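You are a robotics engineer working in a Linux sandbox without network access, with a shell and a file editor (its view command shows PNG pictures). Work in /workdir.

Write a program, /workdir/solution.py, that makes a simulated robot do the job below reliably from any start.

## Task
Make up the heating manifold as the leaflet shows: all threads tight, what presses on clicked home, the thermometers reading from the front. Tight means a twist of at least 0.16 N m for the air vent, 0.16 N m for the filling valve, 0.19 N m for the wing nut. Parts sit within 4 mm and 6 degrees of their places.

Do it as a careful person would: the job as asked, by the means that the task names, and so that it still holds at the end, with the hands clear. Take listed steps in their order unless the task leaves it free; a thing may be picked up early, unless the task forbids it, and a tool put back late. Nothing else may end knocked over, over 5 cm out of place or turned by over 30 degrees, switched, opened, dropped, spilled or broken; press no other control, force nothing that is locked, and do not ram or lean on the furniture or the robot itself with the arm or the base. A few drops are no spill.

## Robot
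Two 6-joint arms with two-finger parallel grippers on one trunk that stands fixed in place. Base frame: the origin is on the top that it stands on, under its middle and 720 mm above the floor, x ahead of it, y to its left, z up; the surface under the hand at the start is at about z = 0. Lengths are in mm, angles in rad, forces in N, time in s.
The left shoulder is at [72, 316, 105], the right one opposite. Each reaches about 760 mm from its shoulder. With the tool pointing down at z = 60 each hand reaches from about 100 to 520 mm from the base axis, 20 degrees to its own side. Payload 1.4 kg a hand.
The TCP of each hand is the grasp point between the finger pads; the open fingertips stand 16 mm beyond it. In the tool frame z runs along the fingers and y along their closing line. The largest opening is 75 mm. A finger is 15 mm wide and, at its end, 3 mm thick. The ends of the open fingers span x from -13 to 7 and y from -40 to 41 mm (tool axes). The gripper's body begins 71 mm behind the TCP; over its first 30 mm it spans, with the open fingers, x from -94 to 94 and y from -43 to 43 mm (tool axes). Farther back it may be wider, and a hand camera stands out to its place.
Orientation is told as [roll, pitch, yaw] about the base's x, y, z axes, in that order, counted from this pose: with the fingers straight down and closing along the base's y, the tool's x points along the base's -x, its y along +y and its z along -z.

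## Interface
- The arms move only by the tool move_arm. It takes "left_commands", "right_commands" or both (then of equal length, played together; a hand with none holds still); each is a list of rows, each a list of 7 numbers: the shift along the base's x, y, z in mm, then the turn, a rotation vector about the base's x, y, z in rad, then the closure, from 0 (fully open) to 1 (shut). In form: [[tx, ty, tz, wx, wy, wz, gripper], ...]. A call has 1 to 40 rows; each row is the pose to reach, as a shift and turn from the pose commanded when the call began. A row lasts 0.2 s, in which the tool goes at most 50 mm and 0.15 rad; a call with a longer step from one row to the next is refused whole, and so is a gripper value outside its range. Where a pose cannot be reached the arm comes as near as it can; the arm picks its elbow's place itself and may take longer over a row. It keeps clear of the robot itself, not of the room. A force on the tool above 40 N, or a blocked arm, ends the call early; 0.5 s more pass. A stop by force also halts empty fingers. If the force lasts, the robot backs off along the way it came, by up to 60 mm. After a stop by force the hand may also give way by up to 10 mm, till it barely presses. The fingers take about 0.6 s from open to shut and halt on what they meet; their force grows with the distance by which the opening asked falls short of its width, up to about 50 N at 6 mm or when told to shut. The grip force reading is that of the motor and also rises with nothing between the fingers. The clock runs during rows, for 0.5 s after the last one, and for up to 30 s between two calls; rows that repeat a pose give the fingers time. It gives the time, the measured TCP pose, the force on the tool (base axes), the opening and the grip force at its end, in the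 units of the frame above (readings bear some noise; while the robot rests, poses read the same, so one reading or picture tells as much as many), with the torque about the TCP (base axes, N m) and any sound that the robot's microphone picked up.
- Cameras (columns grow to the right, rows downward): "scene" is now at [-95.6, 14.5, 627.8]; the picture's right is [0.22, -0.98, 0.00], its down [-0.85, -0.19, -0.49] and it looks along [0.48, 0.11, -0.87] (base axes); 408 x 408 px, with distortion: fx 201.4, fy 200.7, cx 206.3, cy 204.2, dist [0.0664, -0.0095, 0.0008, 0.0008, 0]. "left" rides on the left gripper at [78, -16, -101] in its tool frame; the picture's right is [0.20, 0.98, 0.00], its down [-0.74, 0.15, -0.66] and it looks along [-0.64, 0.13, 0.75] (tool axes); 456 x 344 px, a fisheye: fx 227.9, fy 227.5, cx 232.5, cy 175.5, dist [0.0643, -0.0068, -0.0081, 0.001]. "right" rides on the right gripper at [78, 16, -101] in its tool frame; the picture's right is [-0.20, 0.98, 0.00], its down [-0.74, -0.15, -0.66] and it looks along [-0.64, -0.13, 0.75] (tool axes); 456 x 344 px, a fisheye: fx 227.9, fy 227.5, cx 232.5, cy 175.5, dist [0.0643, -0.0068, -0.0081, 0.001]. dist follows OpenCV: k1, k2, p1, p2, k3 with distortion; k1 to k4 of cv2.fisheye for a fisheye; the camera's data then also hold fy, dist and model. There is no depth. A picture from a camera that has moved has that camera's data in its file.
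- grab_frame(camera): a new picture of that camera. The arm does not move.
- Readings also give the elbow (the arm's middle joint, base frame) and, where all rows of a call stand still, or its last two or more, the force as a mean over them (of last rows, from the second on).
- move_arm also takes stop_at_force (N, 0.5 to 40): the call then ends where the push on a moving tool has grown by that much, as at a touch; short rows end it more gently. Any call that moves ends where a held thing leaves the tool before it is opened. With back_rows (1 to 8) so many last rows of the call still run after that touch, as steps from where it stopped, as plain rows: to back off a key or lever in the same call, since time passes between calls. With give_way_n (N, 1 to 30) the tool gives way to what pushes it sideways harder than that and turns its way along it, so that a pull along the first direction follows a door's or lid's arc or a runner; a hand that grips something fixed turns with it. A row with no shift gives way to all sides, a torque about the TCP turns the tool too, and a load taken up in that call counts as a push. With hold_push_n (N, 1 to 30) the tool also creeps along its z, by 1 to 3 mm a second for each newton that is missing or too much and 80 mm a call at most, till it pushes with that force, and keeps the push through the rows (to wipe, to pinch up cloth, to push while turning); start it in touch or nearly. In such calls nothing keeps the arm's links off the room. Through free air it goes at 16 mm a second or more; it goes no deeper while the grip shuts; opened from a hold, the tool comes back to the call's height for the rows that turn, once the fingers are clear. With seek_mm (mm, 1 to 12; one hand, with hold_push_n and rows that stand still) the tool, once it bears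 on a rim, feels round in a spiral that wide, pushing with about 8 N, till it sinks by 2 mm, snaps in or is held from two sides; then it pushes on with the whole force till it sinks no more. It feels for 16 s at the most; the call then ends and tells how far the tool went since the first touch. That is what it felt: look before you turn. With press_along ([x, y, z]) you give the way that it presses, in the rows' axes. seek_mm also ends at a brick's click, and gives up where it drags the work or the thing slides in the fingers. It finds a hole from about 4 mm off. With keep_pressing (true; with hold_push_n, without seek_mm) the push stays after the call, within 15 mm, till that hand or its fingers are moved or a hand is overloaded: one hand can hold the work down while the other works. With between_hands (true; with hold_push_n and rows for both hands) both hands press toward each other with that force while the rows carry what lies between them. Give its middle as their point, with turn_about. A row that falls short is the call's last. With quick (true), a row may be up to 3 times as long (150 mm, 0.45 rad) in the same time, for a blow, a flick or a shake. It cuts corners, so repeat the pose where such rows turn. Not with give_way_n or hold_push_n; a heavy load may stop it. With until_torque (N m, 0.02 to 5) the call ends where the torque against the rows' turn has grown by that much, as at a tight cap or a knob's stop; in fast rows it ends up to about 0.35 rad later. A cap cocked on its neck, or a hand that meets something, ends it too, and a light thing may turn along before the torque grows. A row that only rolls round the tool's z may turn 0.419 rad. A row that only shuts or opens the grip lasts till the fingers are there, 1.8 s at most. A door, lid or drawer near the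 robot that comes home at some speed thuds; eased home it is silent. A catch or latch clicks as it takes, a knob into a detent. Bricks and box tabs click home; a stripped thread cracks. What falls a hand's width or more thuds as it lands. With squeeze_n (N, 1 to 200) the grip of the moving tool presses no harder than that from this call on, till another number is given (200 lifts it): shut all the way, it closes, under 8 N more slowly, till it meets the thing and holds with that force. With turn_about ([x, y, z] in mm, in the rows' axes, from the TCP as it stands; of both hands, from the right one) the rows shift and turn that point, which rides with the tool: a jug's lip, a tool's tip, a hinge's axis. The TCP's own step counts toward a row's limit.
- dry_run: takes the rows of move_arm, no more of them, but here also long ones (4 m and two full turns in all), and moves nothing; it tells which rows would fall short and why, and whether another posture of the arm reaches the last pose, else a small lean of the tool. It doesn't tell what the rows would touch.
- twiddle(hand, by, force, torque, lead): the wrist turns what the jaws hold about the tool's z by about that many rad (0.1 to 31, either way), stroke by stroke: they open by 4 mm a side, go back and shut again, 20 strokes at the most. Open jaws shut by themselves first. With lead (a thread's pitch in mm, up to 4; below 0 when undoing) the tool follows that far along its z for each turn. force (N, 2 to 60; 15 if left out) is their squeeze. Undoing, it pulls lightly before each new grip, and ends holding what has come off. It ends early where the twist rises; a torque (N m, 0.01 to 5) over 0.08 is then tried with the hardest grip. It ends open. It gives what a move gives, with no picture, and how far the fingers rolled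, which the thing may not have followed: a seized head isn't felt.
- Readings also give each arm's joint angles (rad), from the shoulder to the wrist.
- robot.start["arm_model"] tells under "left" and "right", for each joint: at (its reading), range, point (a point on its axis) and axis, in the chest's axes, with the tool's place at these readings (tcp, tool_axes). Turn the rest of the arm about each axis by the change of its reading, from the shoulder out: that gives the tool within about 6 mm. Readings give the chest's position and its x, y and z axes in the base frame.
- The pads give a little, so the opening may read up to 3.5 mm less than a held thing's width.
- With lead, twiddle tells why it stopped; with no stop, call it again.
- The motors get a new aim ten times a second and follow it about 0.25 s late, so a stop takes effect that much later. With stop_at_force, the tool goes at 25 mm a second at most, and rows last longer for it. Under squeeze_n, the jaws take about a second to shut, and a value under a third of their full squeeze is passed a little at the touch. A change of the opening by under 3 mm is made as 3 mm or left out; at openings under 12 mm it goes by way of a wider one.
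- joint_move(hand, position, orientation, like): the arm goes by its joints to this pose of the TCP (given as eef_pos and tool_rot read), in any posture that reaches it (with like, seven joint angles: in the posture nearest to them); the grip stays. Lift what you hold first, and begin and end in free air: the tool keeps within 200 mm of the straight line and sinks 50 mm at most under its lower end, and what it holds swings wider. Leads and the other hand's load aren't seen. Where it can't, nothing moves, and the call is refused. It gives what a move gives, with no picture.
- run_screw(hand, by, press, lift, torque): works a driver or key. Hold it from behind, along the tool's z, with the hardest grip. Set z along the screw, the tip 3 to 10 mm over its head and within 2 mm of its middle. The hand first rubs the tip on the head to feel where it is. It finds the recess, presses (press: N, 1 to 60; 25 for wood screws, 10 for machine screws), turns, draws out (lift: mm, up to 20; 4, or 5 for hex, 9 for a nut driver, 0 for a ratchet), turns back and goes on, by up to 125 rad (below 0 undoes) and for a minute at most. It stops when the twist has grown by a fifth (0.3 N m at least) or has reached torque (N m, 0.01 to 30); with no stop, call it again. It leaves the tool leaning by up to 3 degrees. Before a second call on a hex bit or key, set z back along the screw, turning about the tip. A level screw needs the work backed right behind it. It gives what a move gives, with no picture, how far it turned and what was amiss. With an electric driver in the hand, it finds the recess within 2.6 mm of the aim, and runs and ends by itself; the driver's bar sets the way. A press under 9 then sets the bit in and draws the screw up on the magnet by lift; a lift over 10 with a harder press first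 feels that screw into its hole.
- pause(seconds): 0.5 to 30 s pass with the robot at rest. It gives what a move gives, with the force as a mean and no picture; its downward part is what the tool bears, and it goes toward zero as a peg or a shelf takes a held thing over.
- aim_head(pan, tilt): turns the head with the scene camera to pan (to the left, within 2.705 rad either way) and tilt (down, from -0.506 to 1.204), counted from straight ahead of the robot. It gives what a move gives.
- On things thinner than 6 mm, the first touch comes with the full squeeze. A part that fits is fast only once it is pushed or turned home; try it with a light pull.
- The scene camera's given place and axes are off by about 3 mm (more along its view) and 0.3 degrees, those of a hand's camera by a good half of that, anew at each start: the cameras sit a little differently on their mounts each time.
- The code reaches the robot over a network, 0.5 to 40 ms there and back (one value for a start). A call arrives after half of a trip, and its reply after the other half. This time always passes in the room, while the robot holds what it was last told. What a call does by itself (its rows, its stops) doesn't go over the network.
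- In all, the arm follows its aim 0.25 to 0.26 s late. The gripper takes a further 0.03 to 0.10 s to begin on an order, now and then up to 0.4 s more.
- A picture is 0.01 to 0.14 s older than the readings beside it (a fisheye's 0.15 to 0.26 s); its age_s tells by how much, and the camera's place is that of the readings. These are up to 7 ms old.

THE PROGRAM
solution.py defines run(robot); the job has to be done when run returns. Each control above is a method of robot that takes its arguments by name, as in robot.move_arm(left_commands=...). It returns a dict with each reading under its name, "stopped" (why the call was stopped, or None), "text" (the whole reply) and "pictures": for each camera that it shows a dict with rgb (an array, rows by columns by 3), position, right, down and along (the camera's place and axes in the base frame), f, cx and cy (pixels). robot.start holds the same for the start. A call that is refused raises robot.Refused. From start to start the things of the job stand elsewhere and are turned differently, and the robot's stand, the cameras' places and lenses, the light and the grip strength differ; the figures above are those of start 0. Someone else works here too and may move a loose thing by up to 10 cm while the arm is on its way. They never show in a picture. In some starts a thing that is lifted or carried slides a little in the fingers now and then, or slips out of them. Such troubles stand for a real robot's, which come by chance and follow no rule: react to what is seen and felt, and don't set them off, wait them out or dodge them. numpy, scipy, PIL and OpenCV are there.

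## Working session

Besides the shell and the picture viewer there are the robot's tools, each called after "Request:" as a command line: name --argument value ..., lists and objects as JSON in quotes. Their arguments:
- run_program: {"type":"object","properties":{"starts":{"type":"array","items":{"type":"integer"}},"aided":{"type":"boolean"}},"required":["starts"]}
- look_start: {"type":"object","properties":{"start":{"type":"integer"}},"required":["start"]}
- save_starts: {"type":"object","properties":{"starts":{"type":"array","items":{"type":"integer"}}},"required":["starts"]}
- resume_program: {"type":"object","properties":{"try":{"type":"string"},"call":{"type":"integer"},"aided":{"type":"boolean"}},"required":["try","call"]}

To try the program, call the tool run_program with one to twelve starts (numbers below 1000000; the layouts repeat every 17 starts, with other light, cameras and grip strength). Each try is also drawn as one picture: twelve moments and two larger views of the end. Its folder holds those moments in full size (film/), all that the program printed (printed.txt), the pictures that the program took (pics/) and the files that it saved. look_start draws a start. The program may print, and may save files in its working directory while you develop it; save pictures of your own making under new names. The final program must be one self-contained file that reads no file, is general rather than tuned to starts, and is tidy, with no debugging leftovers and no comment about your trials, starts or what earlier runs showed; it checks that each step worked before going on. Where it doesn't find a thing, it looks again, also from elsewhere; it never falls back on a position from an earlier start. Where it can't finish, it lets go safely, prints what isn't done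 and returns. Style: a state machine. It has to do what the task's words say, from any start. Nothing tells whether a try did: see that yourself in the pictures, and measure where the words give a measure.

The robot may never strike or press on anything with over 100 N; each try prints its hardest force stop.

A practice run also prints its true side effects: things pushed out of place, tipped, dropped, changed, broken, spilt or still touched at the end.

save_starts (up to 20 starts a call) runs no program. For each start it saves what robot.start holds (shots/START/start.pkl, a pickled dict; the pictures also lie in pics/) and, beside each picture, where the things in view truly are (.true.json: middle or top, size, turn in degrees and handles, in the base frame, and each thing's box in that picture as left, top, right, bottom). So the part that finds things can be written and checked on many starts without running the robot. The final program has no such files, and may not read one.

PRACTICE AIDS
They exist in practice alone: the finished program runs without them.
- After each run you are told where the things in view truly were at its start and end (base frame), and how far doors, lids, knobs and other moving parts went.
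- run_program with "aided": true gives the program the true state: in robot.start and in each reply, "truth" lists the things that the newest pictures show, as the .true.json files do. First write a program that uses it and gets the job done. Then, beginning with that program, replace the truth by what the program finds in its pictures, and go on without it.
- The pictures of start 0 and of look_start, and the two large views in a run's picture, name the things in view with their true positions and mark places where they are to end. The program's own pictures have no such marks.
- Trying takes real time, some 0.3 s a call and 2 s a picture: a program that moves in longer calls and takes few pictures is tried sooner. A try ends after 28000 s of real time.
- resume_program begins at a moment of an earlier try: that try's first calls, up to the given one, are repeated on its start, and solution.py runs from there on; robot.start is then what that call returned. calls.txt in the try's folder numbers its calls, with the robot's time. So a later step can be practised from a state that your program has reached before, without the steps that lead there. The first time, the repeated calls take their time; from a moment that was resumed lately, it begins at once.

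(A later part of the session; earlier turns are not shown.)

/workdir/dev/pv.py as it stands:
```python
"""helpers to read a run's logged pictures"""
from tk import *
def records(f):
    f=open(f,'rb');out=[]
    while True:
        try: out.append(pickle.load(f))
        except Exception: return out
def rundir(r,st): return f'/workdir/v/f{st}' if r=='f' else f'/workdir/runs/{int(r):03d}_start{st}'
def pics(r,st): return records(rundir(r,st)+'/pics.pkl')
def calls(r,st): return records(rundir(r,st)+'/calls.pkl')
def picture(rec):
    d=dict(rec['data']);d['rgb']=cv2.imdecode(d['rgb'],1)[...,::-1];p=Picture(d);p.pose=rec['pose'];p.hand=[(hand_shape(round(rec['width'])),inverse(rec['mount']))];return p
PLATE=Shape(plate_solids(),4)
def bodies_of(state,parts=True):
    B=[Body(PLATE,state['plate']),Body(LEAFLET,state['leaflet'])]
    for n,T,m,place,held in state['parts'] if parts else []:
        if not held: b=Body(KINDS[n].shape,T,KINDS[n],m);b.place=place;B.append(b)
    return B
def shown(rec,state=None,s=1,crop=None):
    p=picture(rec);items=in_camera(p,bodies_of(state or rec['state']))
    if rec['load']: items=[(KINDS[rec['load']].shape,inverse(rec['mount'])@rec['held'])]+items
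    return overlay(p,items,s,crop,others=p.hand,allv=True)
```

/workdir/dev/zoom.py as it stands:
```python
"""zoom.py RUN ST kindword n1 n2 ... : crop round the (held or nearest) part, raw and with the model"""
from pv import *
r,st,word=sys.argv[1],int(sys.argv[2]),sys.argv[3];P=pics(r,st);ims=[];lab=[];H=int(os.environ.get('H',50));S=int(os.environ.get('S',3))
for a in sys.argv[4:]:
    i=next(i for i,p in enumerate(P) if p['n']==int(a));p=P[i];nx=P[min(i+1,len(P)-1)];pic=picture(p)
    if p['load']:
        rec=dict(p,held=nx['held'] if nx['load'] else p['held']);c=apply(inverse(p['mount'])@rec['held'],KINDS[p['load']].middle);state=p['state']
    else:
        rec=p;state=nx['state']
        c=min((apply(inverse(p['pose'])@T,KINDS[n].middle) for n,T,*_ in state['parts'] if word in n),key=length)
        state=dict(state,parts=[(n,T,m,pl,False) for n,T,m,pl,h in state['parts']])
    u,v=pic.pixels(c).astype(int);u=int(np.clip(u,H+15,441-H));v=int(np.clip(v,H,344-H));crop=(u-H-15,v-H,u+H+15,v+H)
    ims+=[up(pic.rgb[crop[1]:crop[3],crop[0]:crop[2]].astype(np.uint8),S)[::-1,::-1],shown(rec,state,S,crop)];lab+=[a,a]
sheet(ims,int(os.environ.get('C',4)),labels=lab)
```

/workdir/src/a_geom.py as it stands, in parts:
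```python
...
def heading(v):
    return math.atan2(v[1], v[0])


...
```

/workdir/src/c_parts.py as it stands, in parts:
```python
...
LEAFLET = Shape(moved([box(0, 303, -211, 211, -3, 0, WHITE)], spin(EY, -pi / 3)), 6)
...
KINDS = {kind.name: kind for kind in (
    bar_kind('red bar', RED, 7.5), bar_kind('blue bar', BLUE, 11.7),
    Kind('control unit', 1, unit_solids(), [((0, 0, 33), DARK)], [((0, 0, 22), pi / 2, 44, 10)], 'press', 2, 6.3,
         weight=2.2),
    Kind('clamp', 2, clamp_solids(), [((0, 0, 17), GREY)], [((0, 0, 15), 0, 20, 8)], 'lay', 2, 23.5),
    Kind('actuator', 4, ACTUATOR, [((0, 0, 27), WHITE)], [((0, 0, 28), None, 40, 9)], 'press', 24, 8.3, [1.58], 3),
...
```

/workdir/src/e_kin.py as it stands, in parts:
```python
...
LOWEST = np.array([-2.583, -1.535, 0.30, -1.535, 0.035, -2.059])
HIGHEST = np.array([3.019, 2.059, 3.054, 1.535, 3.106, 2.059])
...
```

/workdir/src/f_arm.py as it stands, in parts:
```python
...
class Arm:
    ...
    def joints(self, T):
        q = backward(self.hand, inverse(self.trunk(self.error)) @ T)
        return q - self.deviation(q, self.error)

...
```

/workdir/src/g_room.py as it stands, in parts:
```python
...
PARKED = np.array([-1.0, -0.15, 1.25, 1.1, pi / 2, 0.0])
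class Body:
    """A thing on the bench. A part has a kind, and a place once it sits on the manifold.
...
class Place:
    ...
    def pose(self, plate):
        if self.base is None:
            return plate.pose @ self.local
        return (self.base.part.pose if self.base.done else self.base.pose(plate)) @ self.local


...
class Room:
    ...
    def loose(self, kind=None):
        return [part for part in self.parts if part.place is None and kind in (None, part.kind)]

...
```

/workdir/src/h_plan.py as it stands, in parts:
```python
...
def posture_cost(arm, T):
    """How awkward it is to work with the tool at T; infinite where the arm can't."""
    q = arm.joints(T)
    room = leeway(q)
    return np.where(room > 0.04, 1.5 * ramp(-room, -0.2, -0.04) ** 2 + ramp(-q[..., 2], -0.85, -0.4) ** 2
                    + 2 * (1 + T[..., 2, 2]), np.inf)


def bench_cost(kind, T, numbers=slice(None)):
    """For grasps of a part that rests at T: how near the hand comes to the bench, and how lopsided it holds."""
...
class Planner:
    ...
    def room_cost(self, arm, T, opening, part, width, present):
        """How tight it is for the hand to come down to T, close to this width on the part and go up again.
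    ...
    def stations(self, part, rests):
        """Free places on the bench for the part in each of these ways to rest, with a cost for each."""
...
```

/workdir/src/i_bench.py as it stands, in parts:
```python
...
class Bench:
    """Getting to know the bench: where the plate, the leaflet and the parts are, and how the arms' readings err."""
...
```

```bash
cd /workdir; ls -la --time-style=full-iso runs/017_start*/log.txt runs/017_start*/solution.py; cat dev/p1.py; cat src/f_arm.py
```

```text
-rw-r--r-- 1 agent agent  31081 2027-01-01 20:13:50.965111023 +0000 runs/017_start0/log.txt
-rw-r--r-- 1 agent agent 140507 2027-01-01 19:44:02.883116978 +0000 runs/017_start0/solution.py
-rw-r--r-- 1 agent agent  44818 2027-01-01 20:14:45.101848515 +0000 runs/017_start1/log.txt
-rw-r--r-- 1 agent agent 140507 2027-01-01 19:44:12.700015660 +0000 runs/017_start1/solution.py
-rw-r--r-- 1 agent agent  46897 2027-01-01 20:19:18.634310430 +0000 runs/017_start2/log.txt
-rw-r--r-- 1 agent agent 140507 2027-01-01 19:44:03.013122671 +0000 runs/017_start2/solution.py
-rw-r--r-- 1 agent agent  38210 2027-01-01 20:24:55.110571397 +0000 runs/017_start3/log.txt
-rw-r--r-- 1 agent agent 140507 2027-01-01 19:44:02.882878098 +0000 runs/017_start3/solution.py
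-rw-r--r-- 1 agent agent   8669 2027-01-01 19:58:15.292210936 +0000 runs/017_start7/log.txt
-rw-r--r-- 1 agent agent 140507 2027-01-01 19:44:02.917185013 +0000 runs/017_start7/solution.py
"""offline planner test on surveyed layouts"""
from pv import *
def goals(plate): return [(p.kind.name,p.pose(Body(None,plate))) for p in leaflet_places()]
def test(st,L):
    s0=pickle.load(open(f'/workdir/shots/{st%17}/start.pkl','rb'));b=Bench(type('R',(),dict(start=s0)));room=b.room
    room.plate=Body(b.plate,L['plate']);room.leaflet=Body(LEAFLET,L['leaflet']);room.parts=[Body(KINDS[p[0]].shape,p[1],KINDS[p[0]],1) for p in L['parts']]
    for a in b.arms: a.q=PARKED.copy()
    out=['shadow: '+' '.join('%s %d'%(p.kind.name,d) for p in room.parts for d in [room.from_bars(apply(p.pose,p.kind.hull)).min()] if d<32)]
    for n,goal in goals(L['plate']):
        C=[p for p in room.parts if p.kind.name==n and p.place is None]
        if not C: out.append(n+' none');continue
        part=C[0];txt=n+' (%d,%d)'%tuple(part.middle[:2]);t=time.time()
        for k in range(5):
            m=b.planner.plan(part,goal)
            if m is None: txt+=' FAIL';break
            m.final=m.stops is None;m.targets=goal@part.kind.turns if m.final else np.array([shift(z=-apply(T,part.shape.corners)[:,2].min())@T for T in m.stops]);G=part.kind.grasps[m.number];i,c=b.planner.placing(m.arm,part,m.targets,G,part.kind.widths[m.number],m.final)
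            if i is None: txt+=' NOPLACE';break
            i=m.targets[i]
            txt+=' | %s %.1f t%d>%d'%(m.arm.hand[0],m.cost,np.degrees(np.arccos(-(part.pose@G)[2,2])),np.degrees(np.arccos(-(i@G)[2,2])))+'L'*int(part.kind.loose[m.number]);part.pose=i;part.pose=part.settled(part.middle+EZ)
            if m.final: break
            txt+=' (%d,%d)'%tuple(part.middle[:2])
        part.pose=goal;part.place=1;out.append(txt+' %.0fs'%(time.time()-t))
    return out
if __name__=='__main__':
    for a in sys.argv[1:]:
        r,st=a.split(':');print(a);print('\n'.join(test(int(st),pickle.load(open(rundir(r,int(st))+'/state.pkl','rb')))))


# ---------------------------------------------------------------------------------------------- an arm

STIFFNESS = np.array([80e3, 80e3, 80e3, 10e3, 10e3, 10e3])
FLEX = np.array([1.0, 1.2, 2.5, 5.0, 5.0, 5.0]) * 1e-6
FRICTION = np.array([0.005, 0.008, 0.019, 0.0215, 0.0185, 0.0145])
SCATTER = np.array([0.0013, 0.008, 0.008, 0.003, 0.0022, 0.0025])
PLAY = np.array([0.0025, 0.0015, 0.001, 0.001, 0.001, 0.0015])
SCRUB_PUSH = 4.5
USUAL_ERROR = np.r_[np.zeros(6), 0, 0, -4, 0, -0.018, 0, 0.005, 0.008, 0.008]
ERROR_SPREAD = np.r_[0.012, 0.015, 0.02, 0.05, 0.035, 0.05, 10, 10, 4, 0.01, 0.008, 0.012, 0.004, 0.008, 0.006]


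class Trouble(Exception):
    """A step didn't go as planned; the state machine decides how to go on."""


class NoWay(Trouble):
    """A place can't be come at; the arm is still in free air."""


class Unseen(Trouble):
    """The manifold is not where it was thought to be."""


def say(*words):
    print(*words, flush=True)


def reported_pose(reply, hand):
    roll, pitch, yaw = reply[hand + '_tool_rot']
    return pose(reply[hand + '_eef_pos'], rotation(yaw * EZ) @ rotation(pitch * EY) @ rotation(roll * EX) @ TOOL_DOWN)


def roll_pitch_yaw(T):
    R = T[:3, :3] @ TOOL_DOWN
    return [math.atan2(R[2, 1], R[2, 2]), -math.asin(R[2, 0]), math.atan2(R[1, 0], R[0, 0])]


class Arm:
    """One arm: its readings, the error of those readings, and moves that allow for the joints' friction.

    Joint angles are as the motors read them; tool poses are true ones. error holds the joints' offsets, the shift
    and turn of the trunk, and the sag of three joints.
    """

    def __init__(self, robot, hand):
        self.robot, self.hand = robot, hand
        self.error, self.sense = USUAL_ERROR.copy(), np.zeros(6)
        self.mount = self.told_mount = inverse(reported_pose(robot.start, hand)) @ Picture(robot.start['pictures'][hand]).pose
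        self.q = self.aim = backward(hand, reported_pose(robot.start, hand))
        self.opening, self.adrift = OPEN, True
        self.load, self.held, self.firm, self.heard = None, None, True, ''
        self.note(robot.start)

    def note(self, reply, aims=()):
        """Takes in the readings after a call that led through these aims."""
        q = refined(self.hand, np.delete(reply[self.hand + '_joint angles'], 2), reported_pose(reply, self.hand), 0.0004)
        middle, band = self.aim_for(q, 0) - q, self.friction(q)
        for aim in aims:
            step = np.clip(self.q, aim - middle - band, aim - middle + band) - self.q
            self.sense, self.q = np.clip(self.sense + step / PLAY, -1, 1), self.q + step
        if not len(aims):
            self.sense = np.clip(self.sense + (q - self.q) / PLAY, -1, 1)
        self.q, self.reply = q, reply
        self.width, self.twist = reply[self.hand + '_width'], reply[self.hand + '_moment'][2]
        self.push = reply.get(self.hand + '_mean force', reply[self.hand + '_force'])[2]
        self.heard += str(reply.get('heard') or '')

    @staticmethod
    def deviation(q, error):
        fore, pitch = np.sin(q[..., 1] + q[..., 2] - CRANK), np.sin(q[..., 1:4].sum(-1))
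        sag = np.zeros_like(q)
        sag[..., 1:4] = error[12:] * np.stack([np.sin(q[..., 1]) + 0.6 * fore, fore + 0.33 * pitch, pitch], -1)
        return error[:6] + sag

    def slackened(self):
        """The joint angles less the play that the last movement has left and the flex under the load."""
        return self.q - PLAY * self.sense - FLEX * self.bearing(self.q)

    def tool(self, q=None, error=None, links=False):
        q, error = self.slackened() if q is None else q, self.error if error is None else error
        T, centres = forward(self.hand, q + self.deviation(q, error), True)
        trunk = self.trunk(error)
        return (trunk @ T, apply(trunk, centres)) if links else trunk @ T

    @staticmethod
    def trunk(error):
        return nudged(shift(z=CHEST), error[6:12]) @ shift(z=-CHEST)

    def joints(self, T):
        q = backward(self.hand, inverse(self.trunk(self.error)) @ T)
        return q - self.deviation(q, self.error)

    def near_joints(self, T):
        """Joint angles that put the TCP at T, with the tool leaning outward where the wrist can't bend far enough."""
        T = np.array(T)
        for _ in range(5):
            q = self.joints(T)
            excess = np.clip(np.maximum(q[..., 3] - HIGHEST[3] + 0.07, 0.2 * (LOWEST[2] + 0.07 - q[..., 2])), 0, 0.3)
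            turn = SIDE[self.hand] * q[..., 0]
            axis = np.cross(np.stack([np.sin(turn), -np.cos(turn), 0 * turn], -1)[..., None, :], -np.eye(3))
            lean = 0.6 * excess[..., None, None]
            T[..., :3, :3] = (np.eye(3) + np.sin(lean) * axis + (1 - np.cos(lean)) * axis @ axis) @ T[..., :3, :3]
        return self.joints(T)

    def rows(self, aims, opening, step=44.0):
        """Rows for move_arm that lead from the present aim through these aims, and the aim of each row."""
        dense = [self.aim]
        for goal in aims:
            for count in itertools.count(1):
                piece = np.linspace(dense[-1], goal, count + 1)
                T = forward(self.hand, piece)
                if (np.linalg.norm(np.diff(T[:, :3, 3], axis=0), axis=1).max() < step
                        and np.linalg.norm(np.diff(T[:, :3, :3], axis=0), axis=(1, 2)).max() < step / 230):
                    break
            dense += list(piece[1:])
        T = forward(self.hand, np.array(dense))
        steps = np.array([difference(A, T[0]) for A in T])
        for before, step in zip(steps, steps[1:]):
            if length(step[3:] - before[3:]) > pi:
                step[3:] -= 2 * pi * unit(step[3:])
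        return [[*map(float, step), 1 - opening / OPEN] for step in steps[1:]], dense[1:]

    def send(self, aims, opening=None, rest=0, step=44.0, **options):
        """Leads the motors' aim through the given joint angles, then lets rest rows pass."""
        self.opening = self.opening if opening is None else float(np.clip(opening, 0, OPEN))
        aims = [np.clip(q, LOWEST + 0.004, HIGHEST - 0.004) for q in aims]
        aims += aims[-1:] * rest
        while aims:
            rows, aims = self.rows(aims, self.opening, step)
            count = next((k for k, row in enumerate(rows) if k == 40 or length(row[3:6]) > 2.9), len(rows))
            self.note(self.robot.move_arm(**{self.hand + '_commands': rows[:count]}, **options), aims[:count])
            if self.reply['stopped'] or 'short' in self.reply['text']:
                self.aim, self.adrift = self.q, True
                raise Trouble(f"the {self.hand} arm was stopped ({self.reply['stopped'] or 'it fell short'})")
            self.aim, aims = aims[count - 1], aims[count:]

    def would_pass(self, path):
        """Whether the robot's own guard lets the arm follow this path."""
        rows = self.rows(path, self.opening, 70.0)[0]
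        rows = rows[::-1][::math.ceil(len(rows) / 40)][::-1]
        try:
            return 'short' not in self.robot.dry_run(**{self.hand + '_commands': rows})['text']
        except self.robot.Refused:
            return False

    def anchor(self):
        """Sets the motors' aim outright: move_arm only shifts it, and after a stop or a long way it is not quite known."""
        aim = np.clip(self.aim_for(self.q, 0) if self.adrift else self.aim, LOWEST + 0.01, HIGHEST - 0.01)
        T, self.adrift = forward(self.hand, aim), False
        try:
            self.note(self.robot.joint_move(hand=self.hand, position=T[:3, 3].tolist(), orientation=roll_pitch_yaw(T),
                                            like=np.insert(aim, 2, 0).tolist()))
            self.aim = aim
        except self.robot.Refused as refusal:
            say('trouble:', refusal)

    def back_off(self, height, opening):
        """After a stop: eases off, sets the fingers and goes straight up."""
        self.anchor()
        self.grip(opening)
        self.rise(height)

    def torques(self, q, force, point, torque=(0, 0, 0)):
        """The joints' torques (N mm) with which the tool exerts a force at this point of its own, and a torque."""
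        lever = forward(self.hand, q)[:3, :3] @ point
        return jacobian(self.hand, q).T @ np.r_[force, np.cross(lever, force) + torque]

    def lead(self, q, force, point, torque=(0, 0, 0)):
        """How far the aim must run ahead of q for the tool to exert them without moving."""
        return self.torques(q, force, point, torque) * (1 / STIFFNESS + FLEX)

    def bearing(self, q):
        """The joints' torques that carry the load."""
        if self.load is None:
            return np.zeros(6)
        return self.torques(q, self.load.kind.weight * EZ, apply(self.held, self.load.kind.middle))

    def friction(self, q):
        """How far each joint lags behind its aim; at the shoulder this grows with the weight that it bears."""
        weight = abs(sin(q[1]) + 0.6 * sin(q[1] + q[2] - CRANK) + 0.2 * sin(q[1:4].sum()))
        return FRICTION + np.eye(6)[1] * 0.016 * weight

    def aim_for(self, q, way):
        """The aim that brings the joints to q when they move this way (-1, 0 or 1 each)."""
        band = self.friction(q)
        return q + self.bearing(q) / STIFFNESS + way * band - 0.2 * (band - FRICTION)

    def follow(self, path, opening=None, rest=3, step=44.0, exact=False):
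        """Moves along a path of postures, each joint's aim running ahead by its lag; exact takes that up before each leg."""
        aims, last, way = [], self.q, np.zeros(6)
        for q in path:
            q = q + FLEX * self.bearing(q)
            before, way = way, np.where(np.abs(q - last) > 0.004, np.sign(q - last), 0)
            aims += [self.aim_for(last, 0.8 * way)] * int(exact and (way != before).any()) + [self.aim_for(q, way)]
            last = q
        self.send(aims, opening, rest, step)

    def jog(self, steps, extra=0.0):
        """A small move of some joints, while the others stay at rest in the middle of their friction."""
        start, way = self.q, np.sign(steps)
        count = int(np.abs(steps).max() / 0.012) + 2
        self.send([self.aim_for(start + t * steps, way * min(1.0, 0.75 + t)) + t * way * extra
                   for t in np.linspace(0, 1, count)], rest=3)

    def raised(self, q, heights):
        """The postures with the TCP at these heights straight above that of q; far out, only shoulder and wrist move."""
        start, postures = forward(self.hand, q)[:3, 3], np.tile(q, (len(heights), 1))
        outward = (start - arm_base(self.hand)) * (1, 1, 0)
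        if length(outward) < 190:
            return backward(self.hand, np.array([shift(z=h) @ forward(self.hand, q) for h in heights]))
        outward = unit(outward)
        for _ in range(4):
            T, centres = forward(self.hand, postures, True)
            miss = start + np.outer(heights, EZ) - T[:, :3, 3]
            shoulder, knuckle = (T[:, :3, 3] - centres[:, k] for k in (0, 2))
            postures[:, 1] -= miss[:, 2] / np.maximum(shoulder @ outward, 90)
            miss = start - forward(self.hand, postures)[:, :3, 3]
            postures[:, 3] -= miss @ outward / np.maximum(-knuckle[:, 2], 150)
            postures[:, 3] = np.minimum(postures[:, 3], max(q[3], HIGHEST[3] - 0.04))
        return postures

    def correction(self, goal, point, slack):
        """Joint steps that bring the tool to goal, and the miss that remains if only the shoulder moves.

        point is the tool's point that matters most, slack what may be missed there (3 shifts, 3 turns). The shoulder
        is always free, as it makes the last way down; other joints move only where that is worth their scatter.
        """
        lowered, offset = self.slackened(), shift(*point)
        for _ in range(3):
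            lowered[1] += (goal @ offset - self.tool(lowered) @ offset)[2, 3] / self.sink(lowered, point)
        T = self.tool(lowered)
        J = self.rates(lowered, point)
        miss = difference(goal @ offset, T @ offset)
        A, b, best = J / slack[:, None], miss / slack, (np.inf, None)
        for mask in itertools.product((0, 1), (1,), (0, 1), (0, 1), (0, 1), (0, 1)):
            steps = np.linalg.solve((A.T @ A) * np.outer(mask, mask) + np.eye(6) * 50, (A.T @ b) * mask)
            noise = (np.delete(A, 2, 0) * SCATTER * mask)[:, [0, 2, 3, 4, 5]]
            cost = length(b - A @ steps) ** 2 + (noise ** 2).sum() + 0.15 * sum(mask)
            best = min(best, (cost, steps), key=lambda pair: pair[0])
        return best[1] + lowered - self.slackened(), miss

    def rates(self, q, point):
        """The shift of a point of the tool and the tool's turn for a unit step of each joint."""
        J = jacobian(self.hand, q)
        J[:3] += np.cross(J[3:].T, forward(self.hand, q)[:3, :3] @ point).T
        return J

    def sink(self, q, point):
        """How far a point of the tool moves up for a unit step of the shoulder."""
        T, centres = forward(self.hand, q, True)
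        return -max(float((apply(T, point) - centres[0]) @ unit(centres[0] - arm_base(self.hand))), 60.0)

    def approach(self, goal, point, slack, above, opening=None):
        """From over goal, comes straight down till the tool is this far above it."""
        q, height = self.slackened() + self.correction(goal, point, slack)[0], (self.tool() - goal)[2, 3]
        self.follow(self.raised(q, np.linspace(height, above, int(abs(height - above) / 15) + 2)), opening, step=14.0, exact=True)

    def rise(self, height, opening=None):
        heights = np.linspace(0, height, int(height / 12) + 2)[1:]
        self.follow(self.raised(self.slackened(), heights), opening, step=16.0, exact=True)

    def steer(self, goal, point, slack, tries=6):
        """Trims the posture until lowering the shoulder alone leads to goal. Gives the miss that remains."""
        extra = np.zeros(6)
        for _ in range(tries):
            steps, miss = self.correction(goal, point, slack)
            steps[1], start = 0, self.q
            if not steps.any() or length(miss / slack) < 1:
                return miss
            self.jog(steps + PLAY * (np.sign(steps) - self.sense) * (steps != 0), extra)
            stuck = (steps != 0) & ((self.q - start) * np.sign(steps) < 0.4 * np.abs(steps))
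            extra = np.where(stuck, extra + 0.18 * FRICTION, extra / 2)
        return self.correction(goal, point, slack)[1]

    def lower(self, height, point, within=1.5):
        """Lowers a point of the tool to this height with the shoulder alone; gives how far above it stays."""
        for attempt in range(3):
            above = apply(self.tool(), point)[2] - height
            if above < within or attempt == 2:
                return above
            self.jog(np.eye(6)[1] * above / -self.sink(self.q, point), 0.005 * attempt)

    def scrub(self, point, radius, turn, first):
        """Rubs the load to and fro on the rim that it rests on, with the wrist; says whether it has sunk in.

        The strokes form a star of this radius that begins at the heading first; turn is a wiggle about the upright.
        """
        centre, drag, top = self.q, 1.2, None
        J = self.rates(centre, point)
        wrist = np.vstack([np.zeros((3, 3)), np.linalg.pinv(J[[0, 1, 5], 3:] * [[1], [1], [100]], 0.02) * (1, 1, 100)])
        for k in range(11):
            reach = (radius + 0.45 * drag + 0.5) * (k > 0)
            azimuth = first + (k - 1) * 0.8 * pi + (k > 5) * 0.2 * pi
            start, goal = self.q, centre + wrist @ (reach * cos(azimuth), reach * sin(azimuth), turn * (k % 3 - 1))
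            goal[:3] = start[:3]
            stroke, way = (J[:3] @ (goal - start)) * (1, 1, 0), np.tanh((goal - start) / 0.003) + np.eye(6)[1]
            force = drag * unit(stroke) * (k > 0) - SCRUB_PUSH * EZ
            lead = self.torques(start, force, point) / STIFFNESS
            self.send([self.aim_for(start + t * (goal - start), way) + lead for t in (0.25, 0.5, 0.75, 1)], rest=1)
            height, short = apply(self.tool(), point)[2], (J[:3] @ (goal - self.q)) @ unit(stroke)
            log('     scrub', k, 'at', (J[:3] @ (self.q - centre)), 'short', short, 'drag', drag, 'F', self.push)
            top = height if top is None else top
            if height < top - 3:
                break
            drag = float(np.clip(drag + 0.17 * short * (k > 0), 0.3, 7))
        self.send([self.aim_for(np.r_[self.q[:3], centre[3:]], np.eye(6)[1])], rest=2)
        return height < top - 3

    def bear_down(self, point, most):
        """Pushes the load straight down, harder and harder till it is heard to snap home, and eases off again."""
        q = self.q
        for force in np.arange(8, most + 4, 3):
            self.send([self.aim_for(q, 0) + self.lead(q, -force * EZ, point)], rest=3)
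            log('     press', force, 'F', self.push, 'z', apply(self.tool(), point)[2], self.heard)
            if self.snapped() or self.push > most:
                break
        q = self.q - FLEX * self.torques(self.q, -force * EZ, point)
        self.send([self.aim_for(q, 0) + self.lead(q, -f * EZ, point) for f in np.linspace(force, 0, 5)], rest=2)

    def snapped(self):
        return 'snap' in self.heard or 'click' in self.heard

    def grip(self, opening):
        self.send([self.aim_for(self.q, 0)], opening, rest=3)

    def look(self):
        """A picture from the hand's camera, with the camera's true pose and the hand's own shape."""
        picture = Picture(self.robot.grab_frame(camera=self.hand)['pictures'][self.hand])
        self.q = refined(self.hand, self.q, picture.pose @ inverse(self.told_mount), 0.001)
        picture.arm, picture.q, picture.opening = self, self.slackened(), self.width
        picture.update()
        return picture

    def find_mount(self, pictures):
        """Measures where the camera really sits on the hand, from how it sees the fingers."""
        steps = []
        for picture in pictures:
            shape, T = picture.hand[0]
            fit = fit_edges(picture, shape, T, information([2.5] * 3 + [0.003] * 3), ground=ANY, spans=(12, 8, 5, 3, 2))
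            if fit.support > 0.7:
                steps.append(difference(inverse(fit.pose), self.mount))
        if steps:
            self.mount = nudged(self.mount, np.median(steps, 0))


class Calibration:
    """Fits the errors of both arms' readings to what their cameras have seen.

    sightings are (picture, Fit) of the plate. landmarks are parts at rest, each with the height of its middle and a
    list of (picture, ray); the rays must meet at that height. The arms share all errors but the joints' offsets.
    """

    def __init__(self, arms):
        self.arms, self.sightings, self.landmarks = arms, [], []
        self.usual, self.spread = (np.r_[v[:6], v] for v in (USUAL_ERROR, ERROR_SPREAD))
        self.errors = self.usual.copy()

    def share(self, arm, errors):
        first = 6 * self.arms.index(arm)
        return np.r_[errors[first:first + 6], errors[12:]]

    def solve(self, plate):
        steps = self.spread * 1e-3
        for _ in range(3):
            @functools.lru_cache(None)
            def cameras(view):
                return np.array([view.arm.tool(view.q, self.share(view.arm, self.errors + step))
                                 for step in (0, *np.diag(steps))]) @ view.arm.mount

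            terms = []
            for view, fit in self.sightings:
                seen = inverse(cameras(view)) @ plate
                J = np.array([difference(T, seen[0]) for T in seen[1:]]).T / steps
                spread = 4 * fit.cov + J[:, :12] @ J[:, :12].T * 0.0015 ** 2 + np.diag([0.2] * 3 + [6e-6] * 3)
                terms.append((J, difference(fit.pose, seen[0]), np.linalg.inv(spread)))
            for height, views in self.landmarks:
                T = np.array([cameras(view) for view, _ in views])
                rays = np.einsum('neij,nj->nei', T[..., :3, :3], np.array([ray for _, ray in views]))
                p = (T[..., :3, 3] + rays * (height - T[..., 2:3, 3]) / rays[..., 2:])[..., :2]
                for spot in p - p.mean(0):
                    terms.append(((spot[1:] - spot[0]).T / steps, -spot[0], np.eye(2) / 1.3 ** 2))
            matrix = np.diag(1 / self.spread ** 2)
            vector = matrix @ (self.usual - self.errors)
            for J, miss, weight in terms:
                weight = weight / max(1.0, math.sqrt(miss @ weight @ miss / len(miss)) / 2)
                matrix, vector = matrix + J.T @ weight @ J, vector + J.T @ weight @ miss
            self.errors = self.errors + np.linalg.solve(matrix, vector)
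        for arm in self.arms:
            arm.error = self.share(arm, self.errors)
```

```bash
cd /workdir && cat > dev/t65.py <<'E'
from pv import *
import zlib,io
r,st,name=sys.argv[1],int(sys.argv[2]),sys.argv[3]
L=pics(r,st)[int(sys.argv[4]) if len(sys.argv)>4 else -1]['state']
s0=pickle.load(open(f'/workdir/shots/{st%17}/start.pkl','rb'));b=Bench(type('R',(),dict(start=s0)));room=b.room
room.plate=Body(b.plate,L['plate']);room.leaflet=Body(LEAFLET,L['leaflet']);room.parts=[Body(KINDS[p[0]].shape,p[1],KINDS[p[0]],1) for p in L['parts']]
for a,e in zip(b.arms,L['arms']): a.q=PARKED.copy();a.error=e[0]
part=next(p for p in room.parts if p.kind.name==name);kind=part.kind;print(part.middle,heading(part.pose[:3,0]))
print('grasps',len(kind.grasps),'loose',kind.loose.sum())
for a in b.arms:
    tools=part.pose@kind.grasps;pc=posture_cost(a,tools);bc=bench_cost(kind,part.pose)
    for k in range(len(tools)):
        if pc[k]+bc[k]<np.inf: print(a.hand,k,kind.loose[k],'%.1f %.1f'%(pc[k],bc[k]),'room',b.planner.room_cost(a,tools[k],kind.widths[k]+22,part,kind.widths[k],True),b.planner.room_cost(a,tools[k],kind.widths[k]+14,part,kind.widths[k],True),np.round(a.joints(tools[k]),2))
S,c=b.planner.stations(part,kind.rests[:1]);print('stations',len(S[0]),[ (int(T[0,3]),int(T[1,3]),int(np.degrees(heading(T[:3,0])))) for T in S[0]])
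for a in b.arms:
    tools=part.pose@kind.grasps;print(a.hand,np.round(a.joints(tools[~kind.loose]),2))
print(LOWEST,HIGHEST)
E
cd dev && timeout 300 python3 t65.py 17 7 'red bar' -12
```

```text
[194.545 206.249  25.85 ] 3.0503126788616273
grasps 14 loose 4
right 1 False 0.6 0.0 room inf inf [ 1.26  0.51  1.71  0.16  1.41 -0.13]
right 3 False 0.4 0.0 room 1.62131364517637 1.62131364517637 [ 1.27  0.58  1.51  0.41  1.44 -0.15]
right 5 False 0.3 0.0 room 0.2684816690458077 0.26853333292899045 [ 1.28  0.69  1.29  0.66  1.46 -0.15]
right 7 False 0.2 0.0 room 0.20064861873106207 0.20069750216777144 [ 1.29  0.83  1.    0.94  1.49 -0.16]
right 9 False 0.6 0.0 room 0.7806071389980996 0.7807184267422577 [ 1.3   1.08  0.51  1.3   1.51 -0.16]
left 0 False 0.6 0.0 room inf inf [ 0.03 -0.44  2.62  1.01  0.75 -1.68]
left 2 False 0.4 0.0 room 1.6160248830011361 1.6160248830011361 [ 0.17 -0.5   2.61  0.96  0.88 -1.49]
left 4 False 0.3 0.0 room 0.293408997207449 0.29346411297524494 [ 0.32 -0.52  2.59  0.93  1.03 -1.33]
left 6 False 0.2 0.0 room 0.20254517172693964 0.20250610855802542 [ 0.47 -0.49  2.56  0.92  1.17 -1.19]
left 8 False 0.1 0.0 room 0.7763589989253197 0.776289482951551 [ 0.6  -0.44  2.52  0.92  1.3  -1.07]
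left 10 True 0.2 5.5 room inf inf [ 1.07 -0.74  2.73  0.74  1.81 -0.64]
left 11 True 0.2 5.5 room inf inf [ 1.17 -0.54  2.66  0.78  1.92 -0.56]
left 13 True 0.2 5.5 room inf inf [ 0.29 -1.12  2.87  0.91  1.47  1.79]
stations 1 [(205, 175, 180)]
right [[ 1.33  1.36  0.25  2.35  1.67  3.04]
 [ 1.26  0.51  1.71  0.16  1.41 -0.13]
 [ 1.32  1.33  0.25  2.25  1.66  3.02]
 [ 1.27  0.58  1.51  0.41  1.44 -0.15]
 [ 1.31  1.29  0.25  2.15  1.65  3.01]
 [ 1.28  0.69  1.29  0.66  1.46 -0.15]
 [ 1.31  1.27  0.25  2.05  1.63  2.99]
 [ 1.29  0.83  1.    0.94  1.49 -0.16]
 [ 1.3   1.24  0.25  1.94  1.61  2.98]
 [ 1.3   1.08  0.51  1.3   1.51 -0.16]]
left [[ 0.03 -0.44  2.62  1.01  0.75 -1.68]
 [ 0.97  0.11  2.24  1.46  1.99  2.58]
 [ 0.17 -0.5   2.61  0.96  0.88 -1.49]
 [ 0.91 -0.01  2.29  1.38  1.95  2.47]
 [ 0.32 -0.52  2.59  0.93  1.03 -1.33]
 [ 0.83 -0.13  2.35  1.3   1.9   2.35]
 [ 0.47 -0.49  2.56  0.92  1.17 -1.19]
 [ 0.74 -0.24  2.41  1.22  1.84  2.23]
 [ 0.6  -0.44  2.52  0.92  1.3  -1.07]
 [ 0.63 -0.34  2.46  1.16  1.75  2.09]]
[-2.583 -1.535  0.3   -1.535  0.035 -2.059] [3.019 2.059 3.054 1.535 3.106 2.059]
```

```bash
cd /workdir && cat src/g_room.py | sed -n 1,200p; cat src/e_kin.py
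```

```text
# ------------------------------------------------------------------------- what is known of the bench

HEAD_POST = np.array([(0.0, 0.0, 0.0), (-96.0, 14.0, 628.0)])
PARKED = np.array([-1.0, -0.15, 1.25, 1.1, pi / 2, 0.0])


class Body:
    """A thing on the bench. A part has a kind, and a place once it sits on the manifold.

    picture and fit tell how it was first seen, failures lists the hands and tool poses that didn't get hold of it,
    and dial_read says whether a thermometer's heading is known.
    """

    def __init__(self, shape, T, kind=None, merit=0.0):
        self.shape, self.pose, self.kind, self.merit = shape, T, kind, merit
        self.place = self.picture = self.fit = None
        self.views, self.failures, self.dial_read = [], [], False

    @property
    def middle(self):
        return apply(self.pose, self.kind.middle)

    @property
    def rest(self):
        return min(self.kind.rests, key=lambda rest: abs(math.acos(rest[2, 2]) - angle_between(self.pose[:3, 2], EZ)))

    def overlaps(self, other):
        points = apply(inverse(self.pose) @ other.pose, other.kind.skin[0])
        return (self.shape.distance(points, 5.0) < 3).mean() > 0.22 or length(self.middle - other.middle) < 18

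    def settled(self, eye, floor=0.0):
        """Its pose, levelled and slid along the line of sight from eye till it rests at the height floor."""
        axis = 0 if self.rest is self.kind.rests[0] else 2
        rest, ray = shift(z=floor) @ self.rest, self.middle - eye
        middle = apply(rest, self.kind.middle)
        yaw = heading(self.pose[:3, axis]) - heading(rest[:3, axis])
        return shift(*(eye + ray * (middle[2] - eye[2]) / ray[2])) @ spin(EZ, yaw) @ shift(*-middle) @ rest


class Place:
    """Where a part of this kind goes: on the plate, or on the bar that has the place base.

    turn is the way round that the part is put, seen its seat as last seen, in the frame of an arm's readings.
    """

    def __init__(self, name, label, base, x, y, z):
        self.kind, self.label, self.base, self.local = KINDS[name], label, base, shift(x, y, z)
        self.part, self.turn, self.seen = None, np.eye(4), None
        self.fast, self.done, self.tries = False, False, 0

    def pose(self, plate):
        if self.base is None:
            return plate.pose @ self.local
        return (self.base.part.pose if self.base.done else self.base.pose(plate)) @ self.local


def leaflet_places():
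    """The places of all parts, in the leaflet's order."""
    red, blue = Place('red bar', 'red bar', None, BAR_X, 0, BAR_Z), Place('blue bar', 'blue bar', None, -BAR_X, 0, BAR_Z)
    places = [Place('control unit', 'control unit', None, UNIT_X, 0, PLATE_TOP), red, blue]
    for name, z in (('clamp', CLAMP_Z), ('wing nut', CLAMP_Z + CLAMP_TOP)):
        places += [Place(name, f'{hand} {name}', None, 0, -side * STUD_Y, z) for hand, side in SIDE.items()]
    for name, bar in (('flow meter', red), ('actuator', blue)):
        places += [Place(name, f'{name} {k + 1}', bar, 0, y, BAR_TOP) for k, y in enumerate(CIRCUITS)]
    ends = (('red thermometer', red, 1), ('blue thermometer', blue, 1), ('filling valve', blue, -1), ('air vent', red, -1))
    return places + [Place(name, name, bar, 0, side * END_Y, BLOCK_TOP) for name, bar, side in ends]


def in_camera(picture, bodies):
    return [(body.shape, inverse(picture.pose) @ body.pose) for body in bodies]


def segment_distance(p, a, b):
    t = np.clip(((p - a) * (b - a)).sum(-1) / ((b - a) ** 2).sum(-1), 0, 1)
    return np.linalg.norm(p - a - t[..., None] * (b - a), axis=-1)


class Sweep:
    """A picture made ready for searching: a grid of rays, and which of them none of the bodies accounts for.

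    Without bodies it only serves to measure.
    """

    def __init__(self, picture, bodies):
        self.picture, self.pitch = picture, 3 if picture.fisheye else 1
        self.uv = np.stack(np.meshgrid(*[np.arange(0, n, self.pitch) for n in picture.size]), -1)
        self.open = picture.inside(self.uv)
        if bodies is not None:
            self.rays = picture.rays(self.uv.reshape(-1, 2))
            self.hide(picture.hand + in_camera(picture, bodies))

    def hide(self, bodies):
        index = np.nonzero(self.open.ravel())[0]
        self.open.ravel()[index[first_hit(bodies, self.rays[index])[1] >= 0]] = False

    def shows(self, uv):
        x, y = (np.clip(np.rint(uv[..., k] / self.pitch).astype(int), 0, self.open.shape[1 - k] - 1) for k in (0, 1))
        return self.open[y, x]

    def spots(self, colour, height, wanted, pitch):
        """Places on the bench where a point at this height would show in this colour."""
        picture = self.picture
        rays = self.rays[(self.open & (picture.suit(self.uv, colour) > 0.45)).ravel()] @ picture.pose[:3, :3].T
        rays = rays[rays[:, 2] < -0.35]
        p = picture.pose[:3, 3] + rays * (height - picture.pose[2, 3]) / rays[:, 2:]
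        return np.unique(np.rint(p[wanted(p)] * (1, 1, 0) / pitch), axis=0) * pitch

    def scores(self, skin, T, spots):
        """For a shape at T above each spot: the area that shows in the right colours, and its share of all."""
        picture, (point, normal, colour, area) = self.picture, skin
        point, normal, camera = apply(T, point), normal @ T[:3, :3].T, inverse(picture.pose)
        facing = unit(picture.pose[:3, 3] - spots) @ normal.T
        centre = apply(camera, spots).astype(np.float32)[:, None]
        uv, rim = (picture.pixels(centre + (p @ camera[:3, :3].T).astype(np.float32)) for p in (point, point + 5 * normal))
        front = np.maximum(facing, 0) * (colour != ANY)
        right = (front * self.shows(uv) * (2 * picture.suit(uv, colour) - 1)).sum(1)
        spill = ((np.abs(facing) < 0.3) * self.shows(rim) * picture.suit(rim, colour)).sum(1)
        return (right - 0.5 * spill) * area, right / (front.sum(1) + 1e-6)

    def guesses(self, skin, rest, key, colour, yaws, wanted, pitch=5.0, count=6, apart=20.0):
        """The likeliest poses of a shape that rests in this way, by colour alone; two headings for each place."""
        key = apply(rest, key)
        spots = self.spots(colour, key[2], wanted, pitch)
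        if not len(spots):
            return []
        turns = [spin(EZ, yaw) @ shift(-key[0], -key[1]) @ rest for yaw in yaws]
        if len(spots) > 60 and len(turns) > 1:
            rough = [column[::4] for column in skin[:3]] + [skin[3]]
            best = np.max([self.scores(rough, T, spots)[0] for T in turns], 0)
            spots = spots[np.argsort(-best)[:max(60, 25 * count)]]
        score, share = np.array([self.scores(skin, T, spots) for T in turns]).transpose(1, 0, 2)
        found = []
        for _ in range(count):
            turn, spot = np.unravel_index(np.argmax(score), score.shape)
            if score[turn, spot] <= 0:
                break
            near = np.linalg.norm(spots - spots[spot], axis=1) < apart
            other = np.where(np.outer(np.abs(wrap(yaws - yaws[turn])) > 1, near), score, -np.inf)
            pairs = [(turn, spot), np.unravel_index(np.argmax(other), score.shape)]
            pairs = pairs[:1 + (other.max() > 0.5 * score[turn, spot])]
            found += [shift(*spots[s]) @ turns[t] for t, s in pairs if share[t, s] > 0.12]
            score[:, near] = -np.inf
        return found

    def parts(self, kind, wanted, bodies, count=6, floor=0.0, pitch=5.0):
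        """Parts of this kind that the picture may show, the most convincing first."""
        picture, found = self.picture, []
        others = picture.hand + in_camera(picture, bodies)
        for rest, (key, colour) in itertools.product(kind.rests, kind.keys):
            span = pi if len(kind.turns) == 2 else 2 * pi
            yaws = np.arange(0, span, min(pi / 12, 12 / kind.size.max()))
            yaws = yaws[:1] if kind.round and rest is kind.rests[0] else yaws
            for T in self.guesses(kind.skin, shift(z=floor) @ rest, key, colour, yaws, wanted, pitch, count):
                part = self.measure(kind, T, others, spans=(7, 4, 2.5, 2) if picture.fisheye else (3, 2, 1.5))
                if part.merit > 0.12:
                    found.append(part)
        return sorted(found, key=lambda part: -part.merit)

    def measure(self, kind, T, others, spans):
        """The part fitted to the picture from the resting pose T on, with a merit from 0 to 1."""
        picture = self.picture
        roll = 0.2 if abs(T[2, 2]) < 0.5 else 0.01
        along = unit(np.cross(np.cross(EZ, T[:3, 2]), EZ)) if roll > 0.1 else EX
        axes = picture.pose[:3, :3].T @ np.array([along, np.cross(EZ, along), EZ]).T
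        T = inverse(picture.pose) @ T
        prior = information([12, 12, 2.0, roll, 0.06 if len(kind.rests) > 2 else 0.015, 0.3], axes, T[:3, :3] @ kind.middle)
        fit = fit_edges(picture, kind.shape, T, prior, others, spans=spans)
        T = kind.levelled(picture.pose @ fit.pose)
        spot = T[None, :3, 3] * (1, 1, 0)
        share = self.scores(kind.skin, shift(*-spot[0]) @ T, spot)[1][0]
        for patch in kind.patches:
            share *= 0.15 + 0.85 * ramp(self.scores(patch, shift(*-spot[0]) @ T, spot)[1][0], -0.7, -0.1)
        if CHROME in kind.shape.colour:
            share *= (ramp(share, 0.1, 0.55) * ramp(fit.bare, 0.2, 0.7) * min(1.0, fit.count / 36)) ** 2
        part = Body(kind.shape, T, kind, fit.support ** 2 * math.sqrt(max(share, 0)) * min(1.0, fit.count / 18))
        part.picture, part.fit = picture, fit
        return part


def colour_share(picture, kind, T, others):
    """How well what shows of a part at T (camera axes) suits its colours, and how much of it shows."""
    point, normal, colour, _ = kind.skin
    p = apply(T, point)
    front, uv = np.maximum(-(unit(p) * (normal @ T[:3, :3].T)).sum(1), 0) * (colour != ANY), picture.pixels(p)
    shown = front * picture.inside(uv) * (first_hit([(kind.shape, T)] + others, unit(p))[0] > np.linalg.norm(p, axis=1) - 1.5)
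    return shown @ picture.suit(uv, colour) / (shown.sum() + 1e-6), shown.sum() / front.sum()


def dial_heading(picture, T):
    """The pose of a thermometer, turned so that its x axis points to the top of the dial, and how clear that is."""
    r, a = np.meshgrid(np.arange(2, 16.1, 0.5), np.radians(np.arange(360)), indexing='ij')
    x, y = r * np.cos(a), r * np.sin(a)
    p = apply(inverse(picture.pose) @ T, np.stack([x, y, 0 * x + DIAL_TOP], -1))
    seen = first_hit(picture.hand, unit(p.reshape(-1, 3)))[0].reshape(r.shape) > np.linalg.norm(p, axis=-1)
    uv = picture.pixels(p)
    light = picture.colour_at(uv).min(-1)
    ink = np.clip(1 - light / np.median(light, 1, keepdims=True), 0, 0.5) * seen
    ticks = (r > 12.5) * (np.abs(wrap(a)) < 2.3) * np.exp(-(r * wrap(a, pi / 6)) ** 2)


# ----------------------------------------------------------------------------------------- kinematics

LOWEST = np.array([-2.583, -1.535, 0.30, -1.535, 0.035, -2.059])
HIGHEST = np.array([3.019, 2.059, 3.054, 1.535, 3.106, 2.059])
UPPER_ARM, FOREARM, CRANK = 264.0, math.hypot(245, 60), math.atan2(60, 245)
WRIST, TOOL, TOOL_OFFSET, CHEST = 74.0, 166.2, 44.0, 105.1


def arm_base(hand):
    return np.array([60.0, -300.0 * SIDE[hand], CHEST])


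def forward(hand, q, links=False):
    """Tool poses for joint angles (..., 6); with links, also shoulder, elbow and the two wrist centres."""
    side, q = SIDE[hand], np.moveaxis(np.asarray(q, float), -1, 0)[..., None]
    radial = np.cos(q[0]) * EX + np.sin(side * q[0]) * EY
    across = np.cos(q[0]) * EY - np.sin(side * q[0]) * EX

    def leaning(angle):
        return np.sin(angle) * radial + np.cos(angle) * EZ

    pitch, swing, roll = q[1] + q[2] + q[3], side * (pi / 2 - q[4]), side * q[5]
    shoulder = arm_base(hand) + 20 * radial
    elbow = shoulder + UPPER_ARM * leaning(q[1])
    knuckle = elbow + FOREARM * leaning(q[1] + q[2] - CRANK)
    wrist = knuckle + WRIST * leaning(pitch)
    z, x = np.cos(swing) * leaning(pitch) + np.sin(swing) * across, leaning(pitch + pi / 2)
    x = np.cos(roll) * x + np.sin(roll) * np.cross(z, x)
    T = np.zeros(z.shape[:-1] + (4, 4))
    T[..., :3, :] = np.stack([x, np.cross(z, x), z, wrist + TOOL * z + TOOL_OFFSET * x], -1)
    T[..., 3, 3] = 1
    return (T, np.stack([shoulder, elbow, knuckle, wrist], -2)) if links else T


def backward(hand, T):
    """Joint angles for tool poses (..., 4, 4); a pose out of reach gives an elbow angle beyond its range."""
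    side, x, z = SIDE[hand], T[..., :3, 0], T[..., :3, 2]
    w = T[..., :3, 3] - TOOL * z - TOOL_OFFSET * x - arm_base(hand)
    turn = np.arctan2(w[..., 1], w[..., 0])
    c, s = np.cos(turn), np.sin(turn)
    swing = np.arcsin(np.clip(c * z[..., 1] - s * z[..., 0], -1, 1))
    pitch = np.arctan2(c * z[..., 0] + s * z[..., 1], z[..., 2]) % (2 * pi)
    u, v = np.hypot(w[..., 0], w[..., 1]) - 20 - WRIST * np.sin(pitch), w[..., 2] - WRIST * np.cos(pitch)
    bend = np.arccos(np.clip((u * u + v * v - UPPER_ARM ** 2 - FOREARM ** 2) / (2 * UPPER_ARM * FOREARM), -1, 1))
    lift = np.arctan2(u, v) - np.arctan2(FOREARM * np.sin(bend), UPPER_ARM + FOREARM * np.cos(bend))
    x0 = np.stack([np.cos(pitch) * c, np.cos(pitch) * s, -np.sin(pitch)], -1)
    roll = np.arctan2((x * np.cross(z, x0)).sum(-1), (x * x0).sum(-1))
    return np.stack([side * turn, lift, bend + CRANK, pitch - lift - bend - CRANK, pi / 2 - side * swing, side * roll], -1)


def leeway(q):
    """How far the nearest joint is from the end of its range."""
    return np.minimum(q - LOWEST, HIGHEST - q).min(-1)


def refined(hand, q, T, spread):
    """The joint angles that best suit two rounded readings: the angles q, good to this spread, and the tool pose T."""
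    scale = np.repeat([0.05, 0.0004], 3)
    J = jacobian(hand, q) / scale[:, None]
    return q + np.linalg.solve(J.T @ J + np.eye(6) / spread ** 2, J.T @ (difference(T, forward(hand, q)) / scale))


def jacobian(hand, q):
    """Shift of the TCP and turn of the tool for a unit step of each joint."""
    T = forward(hand, q + np.vstack([np.zeros(6), np.eye(6) * 1e-5]))
    return np.array([difference(step, T[0]) for step in T[1:]]).T / 1e-5
```

```bash
cd /workdir && H=40 S=4 C=4 python3 dev/zoom.py 17 0 nut 834 841 854 856 861 2>&1 | tail -3; sed -n 200,320p src/g_room.py
```

```text
    ticks = (r > 12.5) * (np.abs(wrap(a)) < 2.3) * np.exp(-(r * wrap(a, pi / 6)) ** 2)
    text = np.exp(-((x + 9) / 3.3) ** 4 - (y / 4.8) ** 4)
    needle = (r < 10.5) * np.exp(-(r * wrap(a - 1.49)) ** 2)
    marks = (2 * ticks + 0.5 * text + needle) * np.sqrt(r)
    marks, ink = (v - v.mean(1, keepdims=True) for v in (marks, ink * np.sqrt(r)))
    match = np.fft.irfft((np.fft.rfft(ink) * np.fft.rfft(marks).conj()).sum(0)) / (length(ink) * length(marks) + 1e-9)
    return T @ spin(EZ, np.radians(np.argmax(match))), float(match.max()) * (picture.inside(uv).mean() > 0.97)


class Room:
    """The plate, the leaflet, the parts and the two arms, and how much room they leave.

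    phantoms are parts that were thought to be seen but were not there on a closer look.
    """

    def __init__(self, arms):
        self.arms, self.parts, self.phantoms = arms, [], []
        self.plate = self.leaflet = None

    def bodies(self, without=None):
        carried = [arm.load for arm in self.arms]
        return [body for body in [self.plate, self.leaflet] + self.parts
                if body is not None and body is not without and body not in carried]

    def gap(self, points, without=None, reach=45.0, bench=True):
        """Distance of points from the bench and what stands on it."""
        gap = np.minimum(points[:, 2], reach) if bench else np.full(len(points), reach)
        for body in self.bodies(without):
            radius = length(body.shape.high - body.shape.low) / 2 + reach
            centre = apply(body.pose, (body.shape.high + body.shape.low) / 2)
            near = np.nonzero(((points - centre) ** 2).sum(1) < radius ** 2)[0]
            if len(near):
                gap[near] = np.minimum(gap[near], body.shape.distance(apply(inverse(body.pose), points[near]), reach))
        return gap

    def robot_gap(self, arm, points, centres):
        """Distance of points (n, m, 3) from the head's post, the arm's own base and upper arm, and the other arm."""
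        shoulder, elbow = centres[:, None, 0], centres[:, None, 1]
        limbs = [(*HEAD_POST, 48), (shoulder, elbow, 32), (shoulder, shoulder + EZ, 54)]
        for other in self.arms:
            limbs.append((arm_base(other.hand) * (1, 1, 0), arm_base(other.hand) * (1, 1, 0.75), 60 if other is arm else 50))
            if other is not arm:
                T, chain = other.tool(PARKED, links=True)
                chain = [*chain, T[:3, 3]]
                limbs += [(a, b, r) for a, b, r in zip(chain, chain[1:], (70, 55, 45, 125))]
        return np.min([segment_distance(points, a, b) - r for a, b, r in limbs], 0)

    def clearance(self, arm, q, opening, without=None, load=None, tips=0.0):
        """For each posture in q, the least gap between the arm, with its load (points, tool axes), and all else.

        tips is allowed in addition between the fingers and the bench top.
        """
        if not len(q):
            return np.zeros(0)
        T, centres = arm.tool(q, links=True)
        balls = hand_balls(arm.hand, round(opening))
        if load is not None:
            balls = np.vstack([balls, np.c_[load, np.zeros(len(load))]])
        points, radius = apply(T, balls[:, :3]), balls[:, 3]
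        own = (self.robot_gap(arm, points, centres) - radius).min(1)
        t = np.array([0.3, 0.6, 1.0])[:, None]
        links = np.concatenate([centres[:, 1:2] + t * (centres[:, 2:3] - centres[:, 1:2]), centres[:, 3:]], 1)
        own = np.minimum(own, (segment_distance(links, *HEAD_POST) - 85).min(1))
        points, radius = np.concatenate([points, links], 1), np.r_[radius, np.full(4, 36.0)]
        gap = self.gap(points.reshape(-1, 3), without, 55.0).reshape(len(q), -1)
        gap = np.where((gap == points[..., 2]) & (radius == 0), gap + tips, gap)
        return np.minimum(own, (gap - radius).min(1))

    def on_bench(self, p):
        """Which points lie where a loose part could be, within the arms' reach and before the leaflet."""
        flat = p[:, :2]
        reach = np.min([np.linalg.norm(flat - arm_base(hand)[:2], axis=1) for hand in SIDE], 0)
        ok = (reach < 730) & (reach > 60) & (flat[:, 0] > 40) & (np.abs(flat[:, 1]) < 720)
        if self.leaflet is not None:
            local = apply(inverse(self.leaflet.pose), p)
            ok &= (local[:, 0] < 0) | (np.abs(local[:, 1]) > 211)
        return ok & (np.linalg.norm(flat, axis=1) > 60)

    def from_bars(self, p):
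        """How far points lie outside the patch of bench that the two bars cover in the end."""
        local = apply(inverse(self.plate.pose), p)[..., :2] - (0, 9)
        return np.linalg.norm(np.maximum(np.abs(local) - (76, 191), 0), axis=-1)

    def floor(self, p):
        return PLATE_TOP * (self.plate.shape.distance(apply(inverse(self.plate.pose), p * (1, 1, 0))[None])[0] < 0.5)

    def loose(self, kind=None):
        return [part for part in self.parts if part.place is None and kind in (None, part.kind)]

    def mounted(self):
        return [part for part in self.bodies() if part.place is not None]

    def doubted(self, part):
        return any(other.kind is part.kind and length(other.middle - part.middle) < 30 for other in self.phantoms)

    def add(self, found):
        """Takes in newly seen parts; of two that claim the same room, the more convincing one stays."""
        for part in found:
            part.merit *= 0.4 if self.doubted(part) else 1
            rivals = [other for other in self.parts if other.overlaps(part) or part.overlaps(other)]
            twin = next((other for other in rivals if other.kind is part.kind and other.rest is part.rest), part)
            part.views = twin.views
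            if part.merit > 0.6 and part.kind.size.max() < 120 and all(view is not part.picture for view, _ in part.views):
                part.views.append((part.picture, apply(part.fit.pose, part.kind.middle)))
            if all(other.place is None and other.merit < part.merit for other in rivals):
                self.parts = [other for other in self.parts if other not in rivals] + [part]

    def keep_best(self):
        """Forgets unconvincing parts of each kind of which too many were seen."""
        ranked = sorted(self.parts, key=lambda part: (part.place is None, -part.merit))
        self.parts = [part for kind in KINDS.values() for rank, part in enumerate(p for p in ranked if p.kind is kind)
                      if rank < kind.count or part.merit > 0.4]
```

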